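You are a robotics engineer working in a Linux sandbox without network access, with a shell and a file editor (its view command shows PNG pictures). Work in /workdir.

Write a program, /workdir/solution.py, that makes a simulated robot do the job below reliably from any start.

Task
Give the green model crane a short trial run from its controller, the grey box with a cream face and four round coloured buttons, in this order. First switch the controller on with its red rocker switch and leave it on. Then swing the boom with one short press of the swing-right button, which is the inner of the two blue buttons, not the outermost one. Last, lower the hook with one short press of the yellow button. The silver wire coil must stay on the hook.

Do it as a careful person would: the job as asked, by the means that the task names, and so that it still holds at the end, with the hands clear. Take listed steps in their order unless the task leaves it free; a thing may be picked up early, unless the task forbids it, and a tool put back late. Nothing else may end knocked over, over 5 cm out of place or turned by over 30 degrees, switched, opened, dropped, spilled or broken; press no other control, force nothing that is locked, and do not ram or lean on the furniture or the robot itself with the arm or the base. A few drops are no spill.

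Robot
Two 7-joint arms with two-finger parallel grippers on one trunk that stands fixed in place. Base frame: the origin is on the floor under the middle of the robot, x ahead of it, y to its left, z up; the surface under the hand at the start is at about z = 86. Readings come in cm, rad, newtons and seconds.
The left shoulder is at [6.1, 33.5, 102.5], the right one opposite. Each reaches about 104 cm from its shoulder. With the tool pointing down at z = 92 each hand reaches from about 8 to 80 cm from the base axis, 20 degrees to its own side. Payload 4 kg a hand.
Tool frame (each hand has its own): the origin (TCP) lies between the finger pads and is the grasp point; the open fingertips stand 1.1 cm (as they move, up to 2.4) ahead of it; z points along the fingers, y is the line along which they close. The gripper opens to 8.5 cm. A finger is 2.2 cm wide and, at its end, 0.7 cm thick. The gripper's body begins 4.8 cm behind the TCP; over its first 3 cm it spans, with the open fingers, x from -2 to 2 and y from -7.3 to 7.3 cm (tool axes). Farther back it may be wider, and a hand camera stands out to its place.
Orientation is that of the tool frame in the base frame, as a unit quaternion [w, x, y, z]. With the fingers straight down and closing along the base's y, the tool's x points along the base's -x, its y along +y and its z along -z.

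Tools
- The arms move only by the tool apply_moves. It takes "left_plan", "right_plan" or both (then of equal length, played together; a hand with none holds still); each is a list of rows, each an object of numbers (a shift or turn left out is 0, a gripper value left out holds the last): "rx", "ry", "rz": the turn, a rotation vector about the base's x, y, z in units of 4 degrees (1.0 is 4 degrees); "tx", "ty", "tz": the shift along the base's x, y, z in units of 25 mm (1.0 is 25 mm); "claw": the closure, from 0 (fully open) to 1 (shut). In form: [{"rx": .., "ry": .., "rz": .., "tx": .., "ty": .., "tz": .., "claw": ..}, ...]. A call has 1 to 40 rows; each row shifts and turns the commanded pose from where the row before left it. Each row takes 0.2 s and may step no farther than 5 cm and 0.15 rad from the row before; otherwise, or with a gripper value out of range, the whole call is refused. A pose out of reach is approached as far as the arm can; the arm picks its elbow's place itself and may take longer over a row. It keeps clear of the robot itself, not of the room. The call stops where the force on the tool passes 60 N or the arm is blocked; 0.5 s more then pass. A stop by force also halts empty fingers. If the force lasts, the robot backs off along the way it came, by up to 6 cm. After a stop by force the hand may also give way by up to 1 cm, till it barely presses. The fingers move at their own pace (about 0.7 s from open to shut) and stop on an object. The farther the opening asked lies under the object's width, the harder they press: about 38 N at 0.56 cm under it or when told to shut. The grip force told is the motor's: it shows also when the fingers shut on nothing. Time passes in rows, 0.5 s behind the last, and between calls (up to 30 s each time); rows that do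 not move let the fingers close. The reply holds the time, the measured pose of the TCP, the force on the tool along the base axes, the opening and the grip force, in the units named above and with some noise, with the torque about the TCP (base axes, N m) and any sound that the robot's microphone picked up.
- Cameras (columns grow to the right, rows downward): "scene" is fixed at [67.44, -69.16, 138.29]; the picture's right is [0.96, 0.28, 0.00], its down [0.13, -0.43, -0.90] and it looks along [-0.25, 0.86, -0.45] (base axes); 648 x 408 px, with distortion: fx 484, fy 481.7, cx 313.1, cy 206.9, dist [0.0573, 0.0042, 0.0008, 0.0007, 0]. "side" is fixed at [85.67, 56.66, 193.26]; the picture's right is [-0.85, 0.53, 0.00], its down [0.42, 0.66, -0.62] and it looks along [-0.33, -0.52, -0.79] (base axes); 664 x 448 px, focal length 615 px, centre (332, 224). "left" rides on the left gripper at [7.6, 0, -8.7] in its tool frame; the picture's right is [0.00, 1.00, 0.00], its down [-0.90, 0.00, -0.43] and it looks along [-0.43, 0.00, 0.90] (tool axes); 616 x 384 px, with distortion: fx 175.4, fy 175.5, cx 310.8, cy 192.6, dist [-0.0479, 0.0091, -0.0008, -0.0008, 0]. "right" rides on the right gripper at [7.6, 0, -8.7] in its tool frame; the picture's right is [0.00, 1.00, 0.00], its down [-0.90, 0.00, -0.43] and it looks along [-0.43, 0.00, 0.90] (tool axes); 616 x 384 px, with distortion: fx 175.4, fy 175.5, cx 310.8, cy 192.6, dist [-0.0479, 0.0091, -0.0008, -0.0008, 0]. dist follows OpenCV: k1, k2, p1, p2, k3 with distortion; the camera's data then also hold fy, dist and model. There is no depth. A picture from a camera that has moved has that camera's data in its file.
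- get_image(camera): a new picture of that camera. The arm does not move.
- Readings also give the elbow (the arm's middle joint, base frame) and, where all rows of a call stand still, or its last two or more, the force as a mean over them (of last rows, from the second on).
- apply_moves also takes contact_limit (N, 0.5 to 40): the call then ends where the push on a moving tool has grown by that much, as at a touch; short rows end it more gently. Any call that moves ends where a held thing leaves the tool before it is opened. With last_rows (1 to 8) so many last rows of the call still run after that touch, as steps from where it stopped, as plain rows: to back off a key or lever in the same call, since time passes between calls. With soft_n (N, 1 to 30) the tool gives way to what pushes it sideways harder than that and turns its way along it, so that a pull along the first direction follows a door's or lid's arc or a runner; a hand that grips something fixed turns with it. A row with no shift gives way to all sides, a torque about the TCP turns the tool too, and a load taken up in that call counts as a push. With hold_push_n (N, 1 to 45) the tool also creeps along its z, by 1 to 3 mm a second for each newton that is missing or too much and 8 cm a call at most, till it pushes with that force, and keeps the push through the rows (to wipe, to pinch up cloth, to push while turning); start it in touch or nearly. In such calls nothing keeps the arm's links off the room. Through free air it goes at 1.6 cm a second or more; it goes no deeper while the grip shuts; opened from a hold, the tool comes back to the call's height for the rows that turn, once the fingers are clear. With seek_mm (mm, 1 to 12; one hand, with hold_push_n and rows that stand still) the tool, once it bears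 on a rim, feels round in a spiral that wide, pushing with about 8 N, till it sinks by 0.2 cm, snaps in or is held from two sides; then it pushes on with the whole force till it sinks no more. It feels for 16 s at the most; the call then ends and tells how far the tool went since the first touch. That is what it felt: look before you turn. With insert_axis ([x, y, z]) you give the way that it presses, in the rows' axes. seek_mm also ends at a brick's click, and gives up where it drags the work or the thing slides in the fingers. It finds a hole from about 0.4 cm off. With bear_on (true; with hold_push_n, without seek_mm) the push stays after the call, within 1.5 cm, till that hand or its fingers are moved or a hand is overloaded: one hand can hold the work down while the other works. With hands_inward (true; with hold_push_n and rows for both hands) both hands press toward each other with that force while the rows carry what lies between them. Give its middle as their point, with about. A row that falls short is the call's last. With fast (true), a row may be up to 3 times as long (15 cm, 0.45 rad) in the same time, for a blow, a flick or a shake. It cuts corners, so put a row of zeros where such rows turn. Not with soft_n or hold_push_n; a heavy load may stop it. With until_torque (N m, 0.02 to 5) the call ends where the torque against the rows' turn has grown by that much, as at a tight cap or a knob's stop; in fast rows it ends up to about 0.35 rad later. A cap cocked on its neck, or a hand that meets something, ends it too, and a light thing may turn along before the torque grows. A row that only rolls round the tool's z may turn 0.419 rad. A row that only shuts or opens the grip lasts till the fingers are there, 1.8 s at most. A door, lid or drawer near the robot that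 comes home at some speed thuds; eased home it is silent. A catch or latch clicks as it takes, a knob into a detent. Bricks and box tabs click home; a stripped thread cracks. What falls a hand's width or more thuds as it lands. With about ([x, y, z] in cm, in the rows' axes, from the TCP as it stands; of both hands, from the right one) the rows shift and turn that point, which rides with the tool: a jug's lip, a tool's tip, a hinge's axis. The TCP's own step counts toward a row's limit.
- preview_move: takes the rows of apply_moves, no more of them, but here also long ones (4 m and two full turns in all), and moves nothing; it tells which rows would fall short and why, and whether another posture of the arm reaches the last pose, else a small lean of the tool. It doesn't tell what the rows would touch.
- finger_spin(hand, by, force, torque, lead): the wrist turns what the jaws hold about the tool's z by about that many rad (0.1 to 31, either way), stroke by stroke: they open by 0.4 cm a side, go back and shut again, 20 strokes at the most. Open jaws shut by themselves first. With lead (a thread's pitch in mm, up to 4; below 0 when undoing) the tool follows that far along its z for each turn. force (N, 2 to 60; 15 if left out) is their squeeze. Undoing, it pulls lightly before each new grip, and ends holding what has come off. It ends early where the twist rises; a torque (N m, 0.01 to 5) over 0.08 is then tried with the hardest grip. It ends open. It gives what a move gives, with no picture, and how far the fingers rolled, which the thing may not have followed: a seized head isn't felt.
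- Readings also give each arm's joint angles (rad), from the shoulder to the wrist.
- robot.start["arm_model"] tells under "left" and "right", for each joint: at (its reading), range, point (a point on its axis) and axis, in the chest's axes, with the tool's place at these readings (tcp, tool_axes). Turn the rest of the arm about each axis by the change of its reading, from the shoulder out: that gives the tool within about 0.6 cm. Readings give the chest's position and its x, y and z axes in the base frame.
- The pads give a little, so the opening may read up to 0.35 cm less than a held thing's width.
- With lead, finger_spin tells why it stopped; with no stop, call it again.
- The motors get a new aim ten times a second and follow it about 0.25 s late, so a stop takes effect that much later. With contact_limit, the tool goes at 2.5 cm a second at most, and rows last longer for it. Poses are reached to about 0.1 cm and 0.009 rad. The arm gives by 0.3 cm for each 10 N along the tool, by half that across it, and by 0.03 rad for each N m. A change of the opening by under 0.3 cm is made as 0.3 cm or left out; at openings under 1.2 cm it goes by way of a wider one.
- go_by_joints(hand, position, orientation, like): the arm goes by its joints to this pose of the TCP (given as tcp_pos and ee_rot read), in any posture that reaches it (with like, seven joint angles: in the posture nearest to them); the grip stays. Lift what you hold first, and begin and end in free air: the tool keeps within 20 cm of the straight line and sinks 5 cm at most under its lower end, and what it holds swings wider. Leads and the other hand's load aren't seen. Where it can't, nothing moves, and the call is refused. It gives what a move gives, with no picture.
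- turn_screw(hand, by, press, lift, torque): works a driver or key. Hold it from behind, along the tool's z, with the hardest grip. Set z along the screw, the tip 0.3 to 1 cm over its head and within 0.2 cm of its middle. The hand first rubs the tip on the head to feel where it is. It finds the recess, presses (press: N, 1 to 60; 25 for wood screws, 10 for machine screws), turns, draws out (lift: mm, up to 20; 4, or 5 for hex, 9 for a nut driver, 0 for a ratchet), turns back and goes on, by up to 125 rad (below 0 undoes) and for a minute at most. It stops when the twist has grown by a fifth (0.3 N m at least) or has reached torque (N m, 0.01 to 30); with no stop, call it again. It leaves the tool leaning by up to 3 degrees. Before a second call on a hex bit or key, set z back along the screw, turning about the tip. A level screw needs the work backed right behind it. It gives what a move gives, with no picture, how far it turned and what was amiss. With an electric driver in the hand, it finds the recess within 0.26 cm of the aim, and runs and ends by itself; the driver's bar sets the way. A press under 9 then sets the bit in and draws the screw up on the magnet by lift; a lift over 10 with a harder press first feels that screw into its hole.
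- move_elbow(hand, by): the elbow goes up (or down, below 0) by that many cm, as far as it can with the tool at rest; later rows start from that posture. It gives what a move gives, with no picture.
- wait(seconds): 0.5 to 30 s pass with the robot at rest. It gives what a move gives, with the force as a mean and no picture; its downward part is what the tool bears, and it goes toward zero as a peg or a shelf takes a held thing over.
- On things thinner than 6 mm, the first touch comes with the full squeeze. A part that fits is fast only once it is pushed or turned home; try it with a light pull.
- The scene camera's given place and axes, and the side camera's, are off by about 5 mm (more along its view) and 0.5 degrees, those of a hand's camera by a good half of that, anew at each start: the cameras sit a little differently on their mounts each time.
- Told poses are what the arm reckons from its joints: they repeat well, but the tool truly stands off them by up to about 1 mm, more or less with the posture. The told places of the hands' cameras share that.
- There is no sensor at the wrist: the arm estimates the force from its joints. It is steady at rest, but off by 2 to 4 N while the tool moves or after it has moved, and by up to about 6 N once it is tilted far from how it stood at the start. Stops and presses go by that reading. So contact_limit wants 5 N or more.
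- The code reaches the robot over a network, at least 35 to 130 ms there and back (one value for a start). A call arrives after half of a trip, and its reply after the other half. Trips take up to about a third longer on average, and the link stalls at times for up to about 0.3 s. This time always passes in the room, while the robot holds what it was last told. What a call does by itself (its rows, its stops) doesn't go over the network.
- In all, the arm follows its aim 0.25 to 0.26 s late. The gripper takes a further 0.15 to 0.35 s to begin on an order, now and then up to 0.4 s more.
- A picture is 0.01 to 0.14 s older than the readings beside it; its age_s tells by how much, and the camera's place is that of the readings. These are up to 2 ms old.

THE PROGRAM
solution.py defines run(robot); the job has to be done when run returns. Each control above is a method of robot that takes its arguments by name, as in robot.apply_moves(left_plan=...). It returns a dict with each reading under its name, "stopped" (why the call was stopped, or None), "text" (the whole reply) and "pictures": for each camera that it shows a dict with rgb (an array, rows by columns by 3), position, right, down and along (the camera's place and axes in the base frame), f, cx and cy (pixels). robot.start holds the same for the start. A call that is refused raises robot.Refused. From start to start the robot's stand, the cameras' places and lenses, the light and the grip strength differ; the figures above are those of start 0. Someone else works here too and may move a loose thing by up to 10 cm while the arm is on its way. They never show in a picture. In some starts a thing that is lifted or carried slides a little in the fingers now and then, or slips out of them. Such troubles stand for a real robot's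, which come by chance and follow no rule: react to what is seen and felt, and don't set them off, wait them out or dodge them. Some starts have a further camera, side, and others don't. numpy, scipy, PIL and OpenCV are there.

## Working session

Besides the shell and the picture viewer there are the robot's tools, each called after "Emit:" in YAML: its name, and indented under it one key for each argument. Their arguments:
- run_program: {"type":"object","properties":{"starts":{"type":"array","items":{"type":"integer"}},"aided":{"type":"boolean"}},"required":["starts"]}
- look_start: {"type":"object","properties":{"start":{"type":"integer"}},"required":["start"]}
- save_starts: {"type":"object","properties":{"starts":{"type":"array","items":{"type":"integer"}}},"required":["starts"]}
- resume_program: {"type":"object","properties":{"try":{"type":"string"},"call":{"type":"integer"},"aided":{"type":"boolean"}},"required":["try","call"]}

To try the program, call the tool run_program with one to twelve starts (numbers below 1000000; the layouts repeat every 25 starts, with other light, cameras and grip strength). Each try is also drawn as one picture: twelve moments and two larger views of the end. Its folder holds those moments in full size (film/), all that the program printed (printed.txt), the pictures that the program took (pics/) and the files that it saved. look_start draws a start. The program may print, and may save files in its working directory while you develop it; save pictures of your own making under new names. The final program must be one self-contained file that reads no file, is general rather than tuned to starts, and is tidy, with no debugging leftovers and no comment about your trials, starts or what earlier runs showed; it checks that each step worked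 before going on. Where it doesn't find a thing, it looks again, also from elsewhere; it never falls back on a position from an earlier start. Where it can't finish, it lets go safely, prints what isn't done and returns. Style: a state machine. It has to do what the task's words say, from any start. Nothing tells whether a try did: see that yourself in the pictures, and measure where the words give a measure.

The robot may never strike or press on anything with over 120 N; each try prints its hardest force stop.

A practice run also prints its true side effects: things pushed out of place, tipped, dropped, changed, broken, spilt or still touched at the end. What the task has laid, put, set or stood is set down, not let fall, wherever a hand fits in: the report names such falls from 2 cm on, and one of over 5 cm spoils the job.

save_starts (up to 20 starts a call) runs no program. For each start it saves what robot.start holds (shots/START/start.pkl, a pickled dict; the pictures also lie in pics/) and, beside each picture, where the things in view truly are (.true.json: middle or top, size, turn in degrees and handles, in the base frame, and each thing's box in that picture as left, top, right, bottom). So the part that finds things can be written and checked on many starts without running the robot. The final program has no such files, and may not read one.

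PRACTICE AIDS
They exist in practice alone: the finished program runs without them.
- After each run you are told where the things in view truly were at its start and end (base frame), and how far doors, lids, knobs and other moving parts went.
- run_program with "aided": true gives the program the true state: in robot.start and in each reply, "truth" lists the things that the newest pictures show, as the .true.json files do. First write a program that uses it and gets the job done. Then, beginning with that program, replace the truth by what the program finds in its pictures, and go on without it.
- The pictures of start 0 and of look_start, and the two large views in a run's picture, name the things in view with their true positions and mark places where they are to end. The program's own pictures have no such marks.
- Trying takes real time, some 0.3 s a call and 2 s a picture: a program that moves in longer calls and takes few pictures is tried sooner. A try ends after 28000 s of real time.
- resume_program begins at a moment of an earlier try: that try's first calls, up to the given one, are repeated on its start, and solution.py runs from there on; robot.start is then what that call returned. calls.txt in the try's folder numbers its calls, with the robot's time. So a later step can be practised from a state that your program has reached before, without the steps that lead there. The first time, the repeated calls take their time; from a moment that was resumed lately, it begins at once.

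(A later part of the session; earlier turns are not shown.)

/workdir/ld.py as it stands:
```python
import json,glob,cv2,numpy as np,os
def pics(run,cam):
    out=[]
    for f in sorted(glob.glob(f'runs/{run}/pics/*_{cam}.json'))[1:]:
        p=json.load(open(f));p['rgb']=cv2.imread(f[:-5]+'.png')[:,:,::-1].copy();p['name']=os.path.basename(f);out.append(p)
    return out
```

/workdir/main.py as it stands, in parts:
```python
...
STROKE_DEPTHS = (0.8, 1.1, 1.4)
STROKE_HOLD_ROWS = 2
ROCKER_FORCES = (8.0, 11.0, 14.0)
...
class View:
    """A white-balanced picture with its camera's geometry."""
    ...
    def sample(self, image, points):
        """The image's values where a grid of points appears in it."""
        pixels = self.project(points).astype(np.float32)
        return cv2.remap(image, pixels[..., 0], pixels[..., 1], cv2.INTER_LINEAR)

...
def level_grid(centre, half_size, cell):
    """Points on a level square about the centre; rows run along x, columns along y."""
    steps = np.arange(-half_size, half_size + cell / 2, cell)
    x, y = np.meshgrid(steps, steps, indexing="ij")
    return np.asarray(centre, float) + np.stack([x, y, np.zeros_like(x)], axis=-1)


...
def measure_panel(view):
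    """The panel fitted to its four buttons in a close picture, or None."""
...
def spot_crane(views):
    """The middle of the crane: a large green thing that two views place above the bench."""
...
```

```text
truly, at the start (base frame, cm): crane power switch middle [67.9, 7.3, 90.3], turned to -12.0 degrees (shut -12.0, open 12.0); swing right button middle [64.2, 4.4, 90.3], slid to -0.0 (shut 0.0, open 0.3); hook down button middle [64.2, -3.0, 90.3], slid to -0.0 (shut 0.0, open 0.3); solder coil middle [72.3, -20.5, 91.7], turned -118.0 degrees; hook up button middle [64.2, 0.0, 90.3], slid to -0.0 (shut 0.0, open 0.3); speed dial middle [67.7, -2.5, 90.7], turned to -0.0 degrees (shut -60.0, open 60.0); control cable middle [66.7, -12.7, 86.3]; crane hook middle [72.3, -20.5, 93.7], turned to -0.0 degrees (shut -100.0, open 100.0); crane controller middle [65.8, 2.2, 88.0], turned -90.0 degrees; swing left button middle [64.2, 7.4, 90.3], slid to -0.0 (shut 0.0, open 0.3); connector box middle [70.2, -20.9, 88.0], turned -85.0 degrees; driver board middle [72.2, -18.1, 87.0], turned -90.0 degrees; crane controller cord middle [61.7, 35.1, 87.0]; crane boom middle [77.0, -25.4, 95.2], turned to -0.0 degrees (shut 0.0, open 360.0); blue shop towel middle [47.3, 46.3, 86.1], its own corners [[36.6, 56.0, 86.2], [37.4, 36.2, 86.1], [57.3, 37.0, 86.1], [56.5, 56.7, 86.2]], 100% lying open; dark red supply wire middle [74.9, -20.7, 88.7]
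truly, at the end (base frame, cm): crane power switch middle [67.9, 7.1, 90.3], turned to 12.0 degrees (shut -12.0, open 12.0); swing right button middle [64.2, 4.4, 90.3], slid to -0.0 (shut 0.0, open 0.3); hook down button middle [64.2, -3.0, 90.3], slid to -0.0 (shut 0.0, open 0.3); solder coil middle [74.9, -18.8, 90.6], turned -141.0 degrees; hook up button middle [64.2, 0.0, 90.3], slid to -0.0 (shut 0.0, open 0.3); speed dial middle [67.7, -2.5, 90.7], turned to -0.0 degrees (shut -60.0, open 60.0); hoist line middle [74.9, -18.8, 98.8], slid to 0.38 (shut -1.5, open 2.4); control cable middle [66.7, -12.7, 86.3]; hoist line middle [74.9, -18.8, 96.9], slid to 0.75 (shut -3.0, open 4.6); crane controller middle [65.8, 2.2, 88.0], turned -90.0 degrees; swing left button middle [64.2, 7.4, 90.3], slid to -0.0 (shut 0.0, open 0.3); hoist line middle [74.9, -18.8, 95.2], slid to 1.13 (shut -4.4, open 6.9); connector box middle [70.2, -20.9, 88.0], turned -85.0 degrees; crane hook middle [74.9, -18.8, 92.6], turned to -0.1 degrees (shut -100.0, open 100.0); red wire middle [72.5, -18.1, 87.9]; driver board middle [72.2, -18.1, 87.0], turned -90.0 degrees
truly, parts that move: crane power switch turns from -12 (shut) to 12 (open) degrees: -12 at the start, -12 to 12 on the way, 12 at the end; swing right button slides from 0 (shut) to 3 (open) mm: -0 at the start, -0 to -0 on the way, -0 at the end; hook down button slides from 0 (shut) to 3 (open) mm: -0 at the start, -0 to -0 on the way, -0 at the end; hook up button slides from 0 (shut) to 3 (open) mm: -0 at the start, -0 to -0 on the way, -0 at the end; speed dial turns from -60 (shut) to 60 (open) degrees: -0 at the start, -0 to -0 on the way, -0 at the end; crane hook turns from -100 (shut) to 100 (open) degrees: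 -0 at the start, -0.1 to -0 on the way, -0.1 at the end; swing left button slides from 0 (shut) to 3 (open) mm: -0 at the start, -0 to -0 on the way, -0 at the end; crane boom turns from 0 (shut) to 360 (open) degrees: -0 at the start, -23.2 to -0 on the way, -23.2 at the end
The boom moved by 1.3 cm in the picture.
The hook moved by 1.2 cm in the picture.
Coil: 1.8 cm2 seen under the hook.
Trial run done.

start 30503: the program ran to its end; ended at 49 s after 39 calls; force stops 0; side effects: none; picture: runs/016_start30503/film.png
truly, at the start (base frame, cm): crane power switch middle [67.9, 2.3, 90.3], turned to -12.0 degrees (shut -12.0, open 12.0); swing right button middle [64.2, -0.6, 90.3], slid to -0.0 (shut 0.0, open 0.3); hook down button middle [64.2, -8.0, 90.3], slid to -0.0 (shut 0.0, open 0.3); solder coil middle [72.3, -25.5, 91.7], turned -118.0 degrees; hook up button middle [64.2, -5.0, 90.3], slid to -0.0 (shut 0.0, open 0.3); speed dial middle [67.7, -7.5, 90.7], turned to -0.0 degrees (shut -60.0, open 60.0); control cable middle [66.7, -17.7, 86.3]; connector box middle [70.2, -25.9, 88.0], turned -85.0 degrees; crane controller middle [65.8, -2.8, 88.0], turned -90.0 degrees; swing left button middle [64.2, 2.4, 90.3], slid to -0.0 (shut 0.0, open 0.3); crane boom middle [77.0, -30.4, 95.2], turned to -0.0 degrees (shut 0.0, open 360.0); driver board middle [72.2, -23.1, 87.0], turned -90.0 degrees; dark red supply wire middle [74.9, -25.7, 88.7]; blue shop towel middle [47.3, 41.3, 86.1], its own corners [[36.6, 51.0, 86.2], [37.4, 31.2, 86.1], [57.3, 32.0, 86.1], [56.5, 51.7, 86.2]], 100% lying open
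truly, at the end (base frame, cm): crane power switch middle [67.9, 2.1, 90.3], turned to 12.0 degrees (shut -12.0, open 12.0); swing right button middle [64.2, -0.6, 90.3], slid to -0.0 (shut 0.0, open 0.3); hook down button middle [64.2, -8.0, 90.3], slid to -0.0 (shut 0.0, open 0.3); solder coil middle [75.0, -23.8, 90.6], turned -142.0 degrees; hoist line middle [75.0, -23.8, 98.8], slid to 0.37 (shut -1.5, open 2.4); hook up button middle [64.2, -5.0, 90.3], slid to -0.0 (shut 0.0, open 0.3); hoist line middle [75.0, -23.8, 96.9], slid to 0.74 (shut -3.0, open 4.6); speed dial middle [67.7, -7.5, 90.7], turned to -0.0 degrees (shut -60.0, open 60.0); control cable middle [66.7, -17.7, 86.3]; hoist line middle [75.0, -23.8, 95.2], slid to 1.12 (shut -4.4, open 6.9); connector box middle [70.2, -25.9, 88.0], turned -85.0 degrees; crane hook middle [75.0, -23.8, 92.6], turned to -0.1 degrees (shut -100.0, open 100.0); crane controller middle [65.8, -2.8, 88.0], turned -90.0 degrees; swing left button middle [64.2, 2.4, 90.3], slid to -0.0 (shut 0.0, open 0.3); red wire middle [72.5, -23.1, 87.9]; crane boom middle [77.2, -30.2, 95.2], turned to -23.7 degrees (shut 0.0, open 360.0)
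truly, parts that move: crane power switch turns from -12 (shut) to 12 (open) degrees: -12 at the start, -12 to 12 on the way, 12 at the end; swing right button slides from 0 (shut) to 3 (open) mm: -0 at the start, -0 to -0 on the way, -0 at the end; hook down button slides from 0 (shut) to 3 (open) mm: -0 at the start, -0 to -0 on the way, -0 at the end; hook up button slides from 0 (shut) to 3 (open) mm: -0 at the start, -0 to -0 on the way, -0 at the end; speed dial turns from -60 (shut) to 60 (open) degrees: -0 at the start, -0 to -0 on the way, -0 at the end; swing left button slides from 0 (shut) to 3 (open) mm: -0 at the start, -0 to -0 on the way, -0 at the end; crane boom turns from 0 (shut) to 360 (open) degrees: -0 at the start, -23.7 to -0 on the way, -23.7 at the end; slewing gear turns from 0 (shut) to 360 (open) degrees: -0 at the start, -0 to -0 on the way, -0 at the end
The boom moved by 1.2 cm in the picture.
The hook moved by 1.3 cm in the picture.
Coil: 1.9 cm2 seen under the hook.
Trial run done.

start 41629: the program ran to its end; ended at 49 s after 39 calls; force stops 0; side effects: none; picture: runs/016_start41629/film.png
truly, at the start (base frame, cm): crane power switch middle [62.9, 7.3, 90.3], turned to -12.0 degrees (shut -12.0, open 12.0); swing right button middle [59.2, 4.4, 90.3], slid to -0.0 (shut 0.0, open 0.3); hook down button middle [59.2, -3.0, 90.3], slid to -0.0 (shut 0.0, open 0.3); solder coil middle [67.3, -20.5, 91.7], turned -118.0 degrees; hook up button middle [59.2, 0.0, 90.3], slid to -0.0 (shut 0.0, open 0.3); speed dial middle [62.7, -2.5, 90.7], turned to -0.0 degrees (shut -60.0, open 60.0); crane hook middle [67.3, -20.5, 93.7], turned to -0.0 degrees (shut -100.0, open 100.0); control cable middle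 [61.7, -12.7, 86.3]; swing left button middle [59.2, 7.4, 90.3], slid to -0.0 (shut 0.0, open 0.3); crane controller middle [60.8, 2.2, 88.0], turned -90.0 degrees; connector box middle [65.2, -20.9, 88.0], turned -85.0 degrees; driver board middle [67.2, -18.1, 87.0], turned -90.0 degrees; crane boom middle [72.0, -25.4, 95.2], turned to -0.0 degrees (shut 0.0, open 360.0); dark red supply wire middle [69.9, -20.7, 88.7]
truly, at the end (base frame, cm): crane power switch middle [62.9, 7.1, 90.3], turned to 12.0 degrees (shut -12.0, open 12.0); swing right button middle [59.2, 4.4, 90.3], slid to -0.0 (shut 0.0, open 0.3); hook down button middle [59.2, -3.0, 90.3], slid to -0.0 (shut 0.0, open 0.3); solder coil middle [70.1, -18.8, 90.6], turned -142.0 degrees; hook up button middle [59.2, 0.0, 90.3], slid to -0.0 (shut 0.0, open 0.3); speed dial middle [62.7, -2.5, 90.7], turned to 0.0 degrees (shut -60.0, open 60.0); hoist line middle [70.0, -18.8, 98.8], slid to 0.39 (shut -1.5, open 2.4); control cable middle [61.7, -12.7, 86.3]; swing left button middle [59.2, 7.4, 90.3], slid to -0.0 (shut 0.0, open 0.3); hoist line middle [70.0, -18.8, 96.9], slid to 0.78 (shut -3.0, open 4.6); hoist line middle [70.0, -18.8, 95.1], slid to 1.17 (shut -4.4, open 6.9); crane controller middle [60.8, 2.2, 88.0], turned -90.0 degrees; connector box middle [65.2, -20.9, 88.0], turned -85.0 degrees; crane hook middle [70.1, -18.8, 92.6], turned to -0.1 degrees (shut -100.0, open 100.0); red wire middle [67.5, -18.1, 87.9]; driver board middle [67.2, -18.1, 87.0], turned -90.0 degrees
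truly, parts that move: crane power switch turns from -12 (shut) to 12 (open) degrees: -12 at the start, -12 to 12 on the way, 12 at the end; swing right button slides from 0 (shut) to 3 (open) mm: -0 at the start, -0 to -0 on the way, -0 at the end; hook down button slides from 0 (shut) to 3 (open) mm: -0 at the start, -0 to -0 on the way, -0 at the end; hook up button slides from 0 (shut) to 3 (open) mm: -0 at the start, -0 to -0 on the way, -0 at the end; speed dial turns from -60 (shut) to 60 (open) degrees: -0 at the start, -0 to -0 on the way, 0 at the end; crane hook turns from -100 (shut) to 100 (open) degrees: -0 at the start, -0.1 to -0 on the way, -0.1 at the end; swing left button slides from 0 (shut) to 3 (open) mm: -0 at the start, -0 to -0 on the way, -0 at the end; crane boom turns from 0 (shut) to 360 (open) degrees: -0 at the start, -24.1 to -0 on the way, -24.1 at the end
The boom moved by 1.3 cm in the picture.
The hook moved by 1.2 cm in the picture.
Coil: 1.4 cm2 seen under the hook.
Trial run done.

start 552755: the program ran to its end; ended at 48 s after 39 calls; force stops 0; side effects: none; picture: runs/016_start552755/film.png
truly, at the start (base frame, cm): crane power switch middle [62.9, 2.3, 90.3], turned to -12.0 degrees (shut -12.0, open 12.0); swing right button middle [59.2, -0.6, 90.3], slid to -0.0 (shut 0.0, open 0.3); hook down button middle [59.2, -8.0, 90.3], slid to -0.0 (shut 0.0, open 0.3); solder coil middle [67.3, -25.5, 91.7], turned -118.0 degrees; hook up button middle [59.2, -5.0, 90.3], slid to -0.0 (shut 0.0, open 0.3); speed dial middle [62.7, -7.5, 90.7], turned to -0.0 degrees (shut -60.0, open 60.0); crane controller cord middle [56.7, 30.1, 87.0]; control cable middle [61.7, -17.7, 86.3]; blue shop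 towel middle [42.3, 41.3, 86.1], its own corners [[31.6, 51.0, 86.2], [32.4, 31.2, 86.1], [52.3, 32.0, 86.1], [51.5, 51.7, 86.2]], 100% lying open; crane controller middle [60.8, -2.8, 88.0], turned -90.0 degrees; swing left button middle [59.2, 2.4, 90.3], slid to -0.0 (shut 0.0, open 0.3); connector box middle [65.2, -25.9, 88.0], turned -85.0 degrees; driver board middle [67.2, -23.1, 87.0], turned -90.0 degrees; crane boom middle [72.0, -30.4, 95.2], turned to -0.0 degrees (shut 0.0, open 360.0); practice circuit board middle [66.8, 17.0, 86.5], turned -90.0 degrees; dark red supply wire middle [69.9, -25.7, 88.7]
truly, at the end (base frame, cm): crane power switch middle [62.9, 2.1, 90.3], turned to 12.0 degrees (shut -12.0, open 12.0); swing right button middle [59.2, -0.6, 90.3], slid to -0.0 (shut 0.0, open 0.3); hook down button middle [59.2, -8.0, 90.3], slid to -0.0 (shut 0.0, open 0.3); solder coil middle [70.1, -23.8, 90.5], turned -142.0 degrees; hook up button middle [59.2, -5.0, 90.3], slid to -0.0 (shut 0.0, open 0.3); speed dial middle [62.7, -7.5, 90.7], turned to -0.0 degrees (shut -60.0, open 60.0); hoist line middle [70.1, -23.8, 98.7], slid to 0.4 (shut -1.5, open 2.4); crane controller cord middle [56.7, 30.1, 87.0]; hoist line middle [70.1, -23.8, 96.9], slid to 0.79 (shut -3.0, open 4.6); control cable middle [61.7, -17.7, 86.3]; hoist line middle [70.1, -23.8, 95.1], slid to 1.19 (shut -4.4, open 6.9); blue shop towel middle [42.3, 41.3, 86.1], its own corners [[31.6, 51.0, 86.2], [32.4, 31.2, 86.1], [52.3, 32.0, 86.1], [51.5, 51.7, 86.2]], 100% lying open; crane controller middle [60.8, -2.8, 88.0], turned -90.0 degrees; swing left button middle [59.2, 2.4, 90.3], slid to -0.0 (shut 0.0, open 0.3); connector box middle [65.2, -25.9, 88.0],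 turned -85.0 degrees; crane hook middle [70.1, -23.8, 92.5], turned to -0.1 degrees (shut -100.0, open 100.0)
truly, parts that move: crane power switch turns from -12 (shut) to 12 (open) degrees: -12 at the start, -12 to 12 on the way, 12 at the end; swing right button slides from 0 (shut) to 3 (open) mm: -0 at the start, -0 to -0 on the way, -0 at the end; hook down button slides from 0 (shut) to 3 (open) mm: -0 at the start, -0 to -0 on the way, -0 at the end; hook up button slides from 0 (shut) to 3 (open) mm: -0 at the start, -0 to -0 on the way, -0 at the end; speed dial turns from -60 (shut) to 60 (open) degrees: -0 at the start, -0 to -0 on the way, -0 at the end; swing left button slides from 0 (shut) to 3 (open) mm: -0 at the start, -0 to -0 on the way, -0 at the end; crane boom turns from 0 (shut) to 360 (open) degrees: -0 at the start, -24.3 to -0 on the way, -24.3 at the end; slewing gear turns from 0 (shut) to 360 (open) degrees: -0 at the start, -0 to -0 on the way, -0 at the end
The boom moved by 1.3 cm in the picture.
The hook moved by 1.3 cm in the picture.
Coil: 1.7 cm2 seen under the hook.
Trial run done.

start 663881: the program ran to its end; ended at 46 s after 39 calls; force stops 0; side effects: none; picture: runs/016_start663881/film.png
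truly, at the start (base frame, cm): crane power switch middle [67.9, 7.3, 90.3], turned to -12.0 degrees (shut -12.0, open 12.0); swing right button middle [64.2, 4.4, 90.3], slid to -0.0 (shut 0.0, open 0.3); hook down button middle [64.2, -3.0, 90.3], slid to -0.0 (shut 0.0, open 0.3); solder coil middle [72.3, -20.5, 91.7], turned -118.0 degrees; hook up button middle [64.2, 0.0, 90.3], slid to -0.0 (shut 0.0, open 0.3); speed dial middle [67.7, -2.5, 90.7], turned to -0.0 degrees (shut -60.0, open 60.0); control cable middle [66.7, -12.7, 86.3]; crane controller cord middle [61.7, 35.1, 87.0]; crane controller middle [65.8, 2.2, 88.0], turned -90.0 degrees; blue shop towel middle [47.3, 46.3, 86.1], its own corners [[36.6, 56.0, 86.2], [37.4, 36.2, 86.1], [57.3, 37.0, 86.1], [56.5, 56.7, 86.2]], 100% lying open; swing left button middle [64.2, 7.4, 90.3], slid to -0.0 (shut 0.0, open 0.3); connector box middle [70.2, -20.9, 88.0], turned -85.0 degrees; driver board middle [72.2, -18.1, 87.0], turned -90.0 degrees; crane boom middle [77.0, -25.4, 95.2], turned to -0.0 degrees (shut 0.0, open 360.0); servo lead middle [76.4, -20.3, 89.3]; practice circuit board middle [71.8, 22.0, 86.5], turned -90.0 degrees
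truly, at the end (base frame, cm): crane power switch middle [67.9, 7.1, 90.3], turned to 12.0 degrees (shut -12.0, open 12.0); swing right button middle [64.2, 4.4, 90.3], slid to -0.0 (shut 0.0, open 0.3); hook down button middle [64.2, -3.0, 90.3], slid to -0.0 (shut 0.0, open 0.3); solder coil middle [75.1, -18.8, 90.6], turned -142.0 degrees; hook up button middle [64.2, 0.0, 90.3], slid to -0.0 (shut 0.0, open 0.3); speed dial middle [67.7, -2.5, 90.7], turned to -0.0 degrees (shut -60.0, open 60.0); hoist line middle [75.1, -18.8, 98.8], slid to 0.38 (shut -1.5, open 2.4); control cable middle [66.7, -12.7, 86.3]; hoist line middle [75.1, -18.8, 96.9], slid to 0.76 (shut -3.0, open 4.6); hoist line middle [75.1, -18.8, 95.2], slid to 1.14 (shut -4.4, open 6.9); crane controller cord middle [61.7, 35.1, 87.0]; crane controller middle [65.8, 2.2, 88.0], turned -90.0 degrees; blue shop towel middle [47.3, 46.3, 86.1], its own corners [[36.6, 56.0, 86.2], [37.4, 36.2, 86.1], [57.3, 37.0, 86.1], [56.5, 56.7, 86.2]], 100% lying open; swing left button middle [64.2, 7.4, 90.3], slid to -0.0 (shut 0.0, open 0.3); connector box middle [70.2, -20.9, 88.0], turned -85.0 degrees; crane hook middle [75.1, -18.8, 92.6], turned to -0.1 degrees (shut -100.0, open 100.0)
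truly, parts that move: crane power switch turns from -12 (shut) to 12 (open) degrees: -12 at the start, -12 to 12 on the way, 12 at the end; swing right button slides from 0 (shut) to 3 (open) mm: -0 at the start, -0 to -0 on the way, -0 at the end; hook down button slides from 0 (shut) to 3 (open) mm: -0 at the start, -0 to -0 on the way, -0 at the end; hook up button slides from 0 (shut) to 3 (open) mm: -0 at the start, -0 to -0 on the way, -0 at the end; speed dial turns from -60 (shut) to 60 (open) degrees: -0 at the start, -0 to -0 on the way, -0 at the end; swing left button slides from 0 (shut) to 3 (open) mm: -0 at the start, -0 to -0 on the way, -0 at the end; crane boom turns from 0 (shut) to 360 (open) degrees: -0 at the start, -24.1 to -0 on the way, -24.1 at the end; slewing gear turns from 0 (shut) to 360 (open) degrees: -0 at the start, -0 to -0 on the way, -0 at the end
The boom moved by 1.3 cm in the picture.
The hook moved by 1.2 cm in the picture.
Coil: 1.8 cm2 seen under the hook.
Trial run done.

start 774907: the program ran to its end; ended at 49 s after 39 calls; force stops 0; side effects: none; picture: runs/016_start774907/film.png
truly, at the start (base frame, cm): crane power switch middle [67.9, 2.3, 90.3], turned to -12.0 degrees (shut -12.0, open 12.0); swing right button middle [64.2, -0.6, 90.3], slid to -0.0 (shut 0.0, open 0.3); hook down button middle [64.2, -8.0, 90.3], slid to -0.0 (shut 0.0, open 0.3); solder coil middle [72.3, -25.5, 91.7], turned -118.0 degrees; swing left button middle [64.2, 2.4, 90.3], slid to -0.0 (shut 0.0, open 0.3); crane controller cord middle [61.7, 30.1, 87.0]; hook up button middle [64.2, -5.0, 90.3], slid to -0.0 (shut 0.0, open 0.3); crane controller middle [65.8, -2.8, 88.0], turned -90.0 degrees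; blue shop towel middle [47.3, 41.3, 86.1], its own corners [[36.6, 51.0, 86.2], [37.4, 31.2, 86.1], [57.3, 32.0, 86.1], [56.5, 51.7, 86.2]], 100% lying open; practice circuit board middle [71.8, 17.0, 86.5], turned -90.0 degrees; speed dial middle [67.7, -7.5, 90.7], turned to -0.0 degrees (shut -60.0, open 60.0); heat dial middle [80.9, 18.5, 92.9], turned to -60.0 degrees (shut -60.0, open 60.0); soldering station switch middle [80.9, 24.0, 92.5], turned to -12.0 degrees (shut -12.0, open 12.0); control cable middle [66.7, -17.7, 86.3]; hoist line middle [72.3, -25.5, 96.3], slid to 0.0 (shut -4.4, open 6.9)
truly, at the end (base frame, cm): crane power switch middle [67.9, 2.1, 90.3], turned to 12.0 degrees (shut -12.0, open 12.0); swing right button middle [64.2, -0.6, 90.3], slid to -0.0 (shut 0.0, open 0.3); hook down button middle [64.2, -8.0, 90.3], slid to -0.0 (shut 0.0, open 0.3); solder coil middle [75.3, -23.7, 90.5], turned -144.0 degrees; swing left button middle [64.2, 2.4, 90.3], slid to -0.0 (shut 0.0, open 0.3); crane controller cord middle [61.7, 30.1, 87.0]; hook up button middle [64.2, -5.0, 90.3], slid to -0.0 (shut 0.0, open 0.3); crane controller middle [65.8, -2.8, 88.0], turned -90.0 degrees; blue shop towel middle [47.3, 41.3, 86.1], its own corners [[36.6, 51.0, 86.2], [37.4, 31.2, 86.1], [57.3, 32.0, 86.1], [56.5, 51.7, 86.2]], 100% lying open; practice circuit board middle [71.8, 17.0, 86.5], turned -90.0 degrees; speed dial middle [67.7, -7.5, 90.7], turned to -0.0 degrees (shut -60.0, open 60.0); heat dial middle [80.9, 18.5, 92.9], turned to -60.0 degrees (shut -60.0, open 60.0); soldering station switch middle [80.9, 24.0, 92.5], turned to -12.0 degrees (shut -12.0, open 12.0); control cable middle [66.7, -17.7, 86.3]
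truly, parts that move: crane power switch turns from -12 (shut) to 12 (open) degrees: -12 at the start, -12 to 12 on the way, 12 at the end; swing right button slides from 0 (shut) to 3 (open) mm: -0 at the start, -0 to -0 on the way, -0 at the end; hook down button slides from 0 (shut) to 3 (open) mm: -0 at the start, -0 to -0 on the way, -0 at the end; swing left button slides from 0 (shut) to 3 (open) mm: -0 at the start, -0 to -0 on the way, -0 at the end; hook up button slides from 0 (shut) to 3 (open) mm: -0 at the start, -0 to -0 on the way, -0 at the end; speed dial turns from -60 (shut) to 60 (open) degrees: -0 at the start, -0 to -0 on the way, -0 at the end; heat dial turns from -60 (shut) to 60 (open) degrees: -60 at the start, -60 to -60 on the way, -60 at the end; soldering station switch turns from -12 (shut) to 12 (open) degrees: -12 at the start, -12 to -12 on the way, -12 at the end
The boom moved by 1.3 cm in the picture.
The hook moved by 1.3 cm in the picture.
Coil: 1.4 cm2 seen under the hook.
Trial run done.
```

```bash
cd /workdir && python3 - <<'E'
from ld import *
import main as S
tiles=[]
for d in sorted(glob.glob('runs/016_start*'),key=lambda d:int(d.split('start')[1])):
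    run=d[5:];L=pics(run,'left');R=pics(run,'right')
    cr=S.spot_crane([S.View(L[0]),S.View(R[0])]);v=S.View(R[-1])
    st=np.arange(-10,10,.08);pl=np.stack(np.meshgrid(st,st),-1);g=cr+np.concatenate([pl[...,:1]*0,pl],-1)
    a=np.clip(v.sample(v.rgb,g)*230,0,255)[::-1,::-1]
    v=S.View(L[-1]);m=S.measure_panel(v);G=S.level_grid(m.middle,10,.08)[:250,:250]
    b=np.clip(v.sample(v.rgb,G)*230,0,255)[::-1,::-1][60:190]
    tiles.append(np.vstack([a,b]))
im=np.vstack([np.hstack(tiles[:6]),np.hstack(tiles[6:])]).astype(np.uint8)
cv2.imwrite('v/final.png',im[:,:,::-1])
E
python3 ev.py 016 | cut -c1-140
cp main.py solution.py; sed -i 's/^STROKE_HOLD_ROWS = 2$/STROKE_HOLD_ROWS = 4/' solution.py
```

```text
21 +++++-+ [ 0.26 -0.29] 0.04 err [-0.14 -0.   -0.22] moved [-0.02  0.02] lamp [0.3  0.35 1.2  1.22] boom 1.32 0.02 hook 1.19 -0.02 coil 1.7
22 +++++-+ [ 0.28 -0.25] 0.06 err [-0.3   0.07  0.06] moved [ 0.02 -0.02] lamp [0.21 0.31 1.25 1.25] boom 1.33 0.01 hook 1.33 -0.0 coil 1.4
23 +++++-+ [-0.19 -0.23] 0.07 err [ 0.09  0.18 -0.31] moved [ 0.01 -0.03] lamp [0.36 0.32 1.24 1.23] boom 1.27 0.03 hook 1.32 0.0 coil 2.29
24 +++++-+ [-0.07 -0.16] 0.02 err [-0.09 -0.03 -0.21] moved [ 0.02 -0.03] lamp [0.24 0.29 1.26 1.24] boom 1.3 0.01 hook 1.27 -0.03 coil 1.79
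125 +++++-+ [ 0.   -0.24] 0.04 err [ 0.01 -0.03 -0.3 ] moved [0.01 0.02] lamp [0.33 0.35 1.22 1.25] boom 1.22 0.01 hook 1.21 0.01 coil 1.71
1351 +++++-+ [ 0.15 -0.26] 0.05 err [-0.32 -0.07  0.07] moved [0.   0.01] lamp [0.34 0.32 1.23 1.22] boom 1.38 0.01 hook 1.22 -0.0 coil 1.16
2477 +++++-+ [-0.11 -0.05] 0.06 err [ 0.28 -0.26 -0.26] moved [-0.  0.] lamp [0.23 0.27 1.12 1.1 ] boom 1.27 0.01 hook 1.16 0.0 coil 1.78
30503 +++++-+ [-0.11 -0.09] 0.03 err [-0.36  0.11 -0.09] moved [ 0.01 -0.01] lamp [0.34 0.28 1.23 1.2 ] boom 1.25 0.02 hook 1.26 0.0 coil 1.
41629 +++++-+ [ 0.07 -0.15] 0.05 err [ 0.09 -0.05 -0.22] moved [-0.02  0.01] lamp [0.28 0.29 1.18 1.12] boom 1.31 0.01 hook 1.19 0.03 coil 1
552755 +++++-+ [ 0.04 -0.22] 0.06 err [-0.05  0.07 -0.2 ] moved [ 0.02 -0.01] lamp [0.21 0.26 1.31 1.3 ] boom 1.32 0.01 hook 1.27 0.02 coil 
663881 +++++-+ [-0.11 -0.23] 0.07 err [ 0.04  0.01 -0.16] moved [0.01 0.01] lamp [0.18 0.27 1.24 1.23] boom 1.26 0.01 hook 1.21 0.0 coil 1.7
774907 +++++-+ [ 0.09 -0.41] 0.07 err [-0.47 -0.02 -0.  ] moved [ 0.01 -0.01] lamp [0.3  0.3  1.33 1.33] boom 1.32 0.03 hook 1.29 -0.01 coil
```

View /workdir/v/final.png

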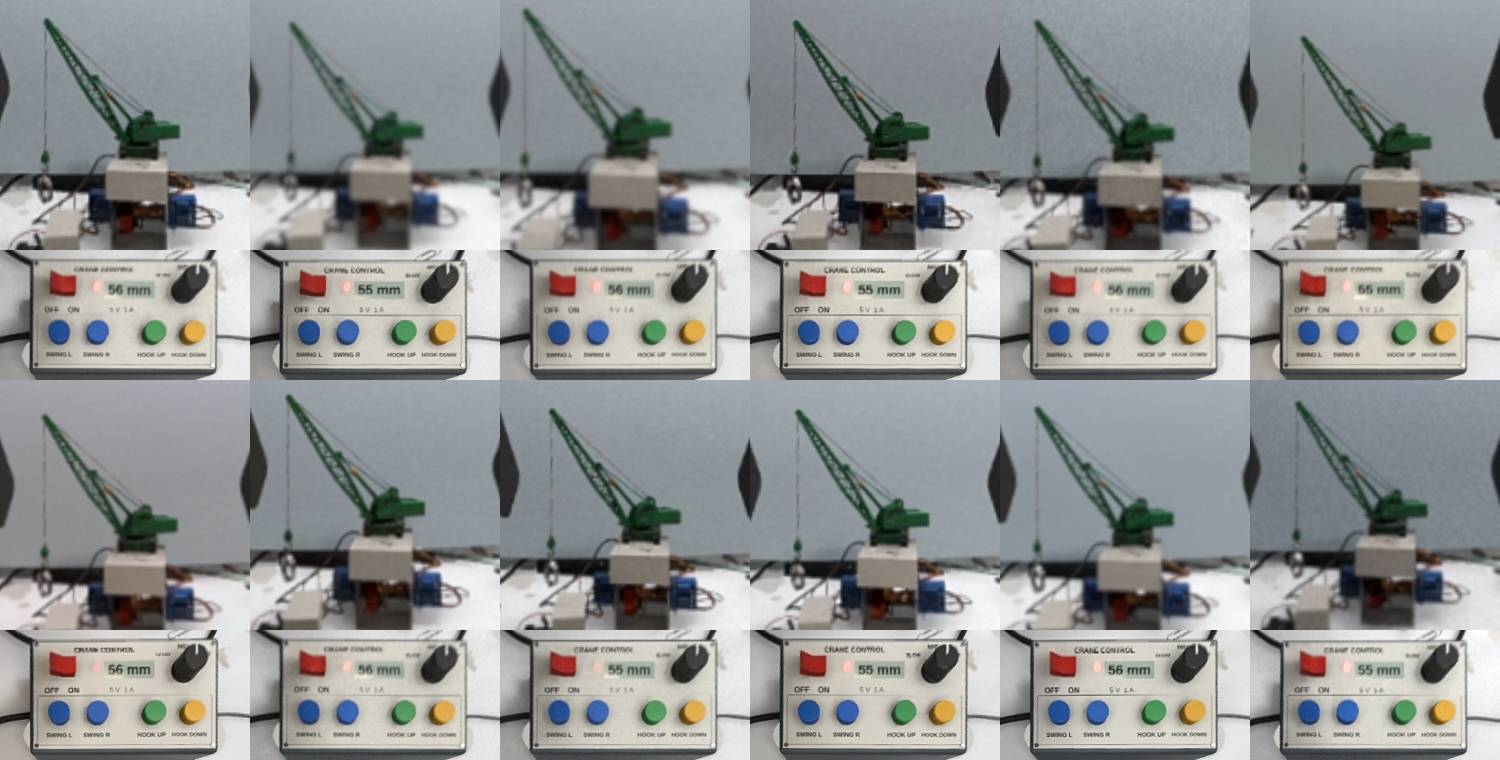

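Emit:
run_program:
  starts: [0]
  aided: true

```text
start 0: the program ran to its end; ended at 46 s after 39 calls; force stops 0; side effects: none; picture: runs/017_start0/film.png
truly, at the start (base frame, cm): crane power switch middle [62.9, 7.3, 90.3], turned to -12.0 degrees (shut -12.0, open 12.0); swing right button middle [59.2, 4.4, 90.3], slid to -0.0 (shut 0.0, open 0.3); hook down button middle [59.2, -3.0, 90.3], slid to -0.0 (shut 0.0, open 0.3); solder coil middle [67.3, -20.5, 91.7], turned -118.0 degrees; swing left button middle [59.2, 7.4, 90.3], slid to -0.0 (shut 0.0, open 0.3); hook up button middle [59.2, 0.0, 90.3], slid to -0.0 (shut 0.0, open 0.3); speed dial middle [62.7, -2.5, 90.7], turned to -0.0 degrees (shut -60.0, open 60.0); crane hook middle [67.3, -20.5, 93.7], turned to -0.0 degrees (shut -100.0, open 100.0); crane controller middle [60.8, 2.2, 88.0], turned -90.0 degrees; control cable middle [61.7, -12.7, 86.3]; crane controller cord middle [56.7, 35.1, 87.0]; connector box middle [65.2, -20.9, 88.0], turned -85.0 degrees; blue shop towel middle [42.3, 46.3, 86.1], its own corners [[31.6, 56.0, 86.2], [32.4, 36.2, 86.1], [52.3, 37.0, 86.1], [51.5, 56.7, 86.2]], 100% lying open; practice circuit board middle [66.8, 22.0, 86.5], turned -90.0 degrees; crane boom middle [72.0, -25.4, 95.2], turned to -0.0 degrees (shut 0.0, open 360.0); driver board middle [67.2, -18.1, 87.0], turned -90.0 degrees
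truly, at the end (base frame, cm): crane power switch middle [62.9, 7.1, 90.3], turned to 12.0 degrees (shut -12.0, open 12.0); swing right button middle [59.2, 4.4, 90.3], slid to -0.0 (shut 0.0, open 0.3); hook down button middle [59.2, -3.0, 90.3], slid to -0.0 (shut 0.0, open 0.3); solder coil middle [71.7, -18.4, 89.9], turned -155.0 degrees; swing left button middle [59.2, 7.4, 90.3], slid to -0.0 (shut 0.0, open 0.3); hook up button middle [59.2, 0.0, 90.3], slid to -0.0 (shut 0.0, open 0.3); speed dial middle [62.7, -2.5, 90.7], turned to -0.0 degrees (shut -60.0, open 60.0); hoist line middle [71.7, -18.4, 100.5], turned to -0.0 degrees (shut -80.0, open 80.0); crane controller middle [60.8, 2.2, 88.0], turned -90.0 degrees; control cable middle [61.7, -12.7, 86.3]; hoist line middle [71.7, -18.4, 98.5], slid to 0.6 (shut -1.5, open 2.4); crane controller cord middle [56.7, 35.1, 87.0]; hoist line middle [71.7, -18.4, 96.5], slid to 1.21 (shut -3.0, open 4.6); connector box middle [65.2, -20.9, 88.0], turned -85.0 degrees; hoist line middle [71.7, -18.4, 94.5], slid to 1.81 (shut -4.4, open 6.9); red wire middle [67.5, -18.1, 87.9]
truly, parts that move: crane power switch turns from -12 (shut) to 12 (open) degrees: -12 at the start, -12 to 12 on the way, 12 at the end; swing right button slides from 0 (shut) to 3 (open) mm: -0 at the start, -0 to -0 on the way, -0 at the end; hook down button slides from 0 (shut) to 3 (open) mm: -0 at the start, -0 to -0 on the way, -0 at the end; swing left button slides from 0 (shut) to 3 (open) mm: -0 at the start, -0 to -0 on the way, -0 at the end; hook up button slides from 0 (shut) to 3 (open) mm: -0 at the start, -0 to -0 on the way, -0 at the end; speed dial turns from -60 (shut) to 60 (open) degrees: -0 at the start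, -0 to -0 on the way, -0 at the end; crane hook turns from -100 (shut) to 100 (open) degrees: -0 at the start, -0.1 to -0 on the way, -0.1 at the end; crane boom turns from 0 (shut) to 360 (open) degrees: -0 at the start, -37.2 to -0 on the way, -37.2 at the end
The boom moved by 1.5 cm in the picture.
The hook moved by 1.7 cm in the picture.
Coil: 1.1 cm2 seen under the hook.
Trial run done.
```

```bash
cd /workdir && cp main.py solution.py && md5sum solution.py && grep -n "STROKE_HOLD_ROWS =" solution.py; grep -n -i "truth\|open(\|dbg\|imwrite" solution.py
```

```text
80d3e0687d6436a59fc8091004ef9aa9  solution.py
39:STROKE_HOLD_ROWS = 2
```

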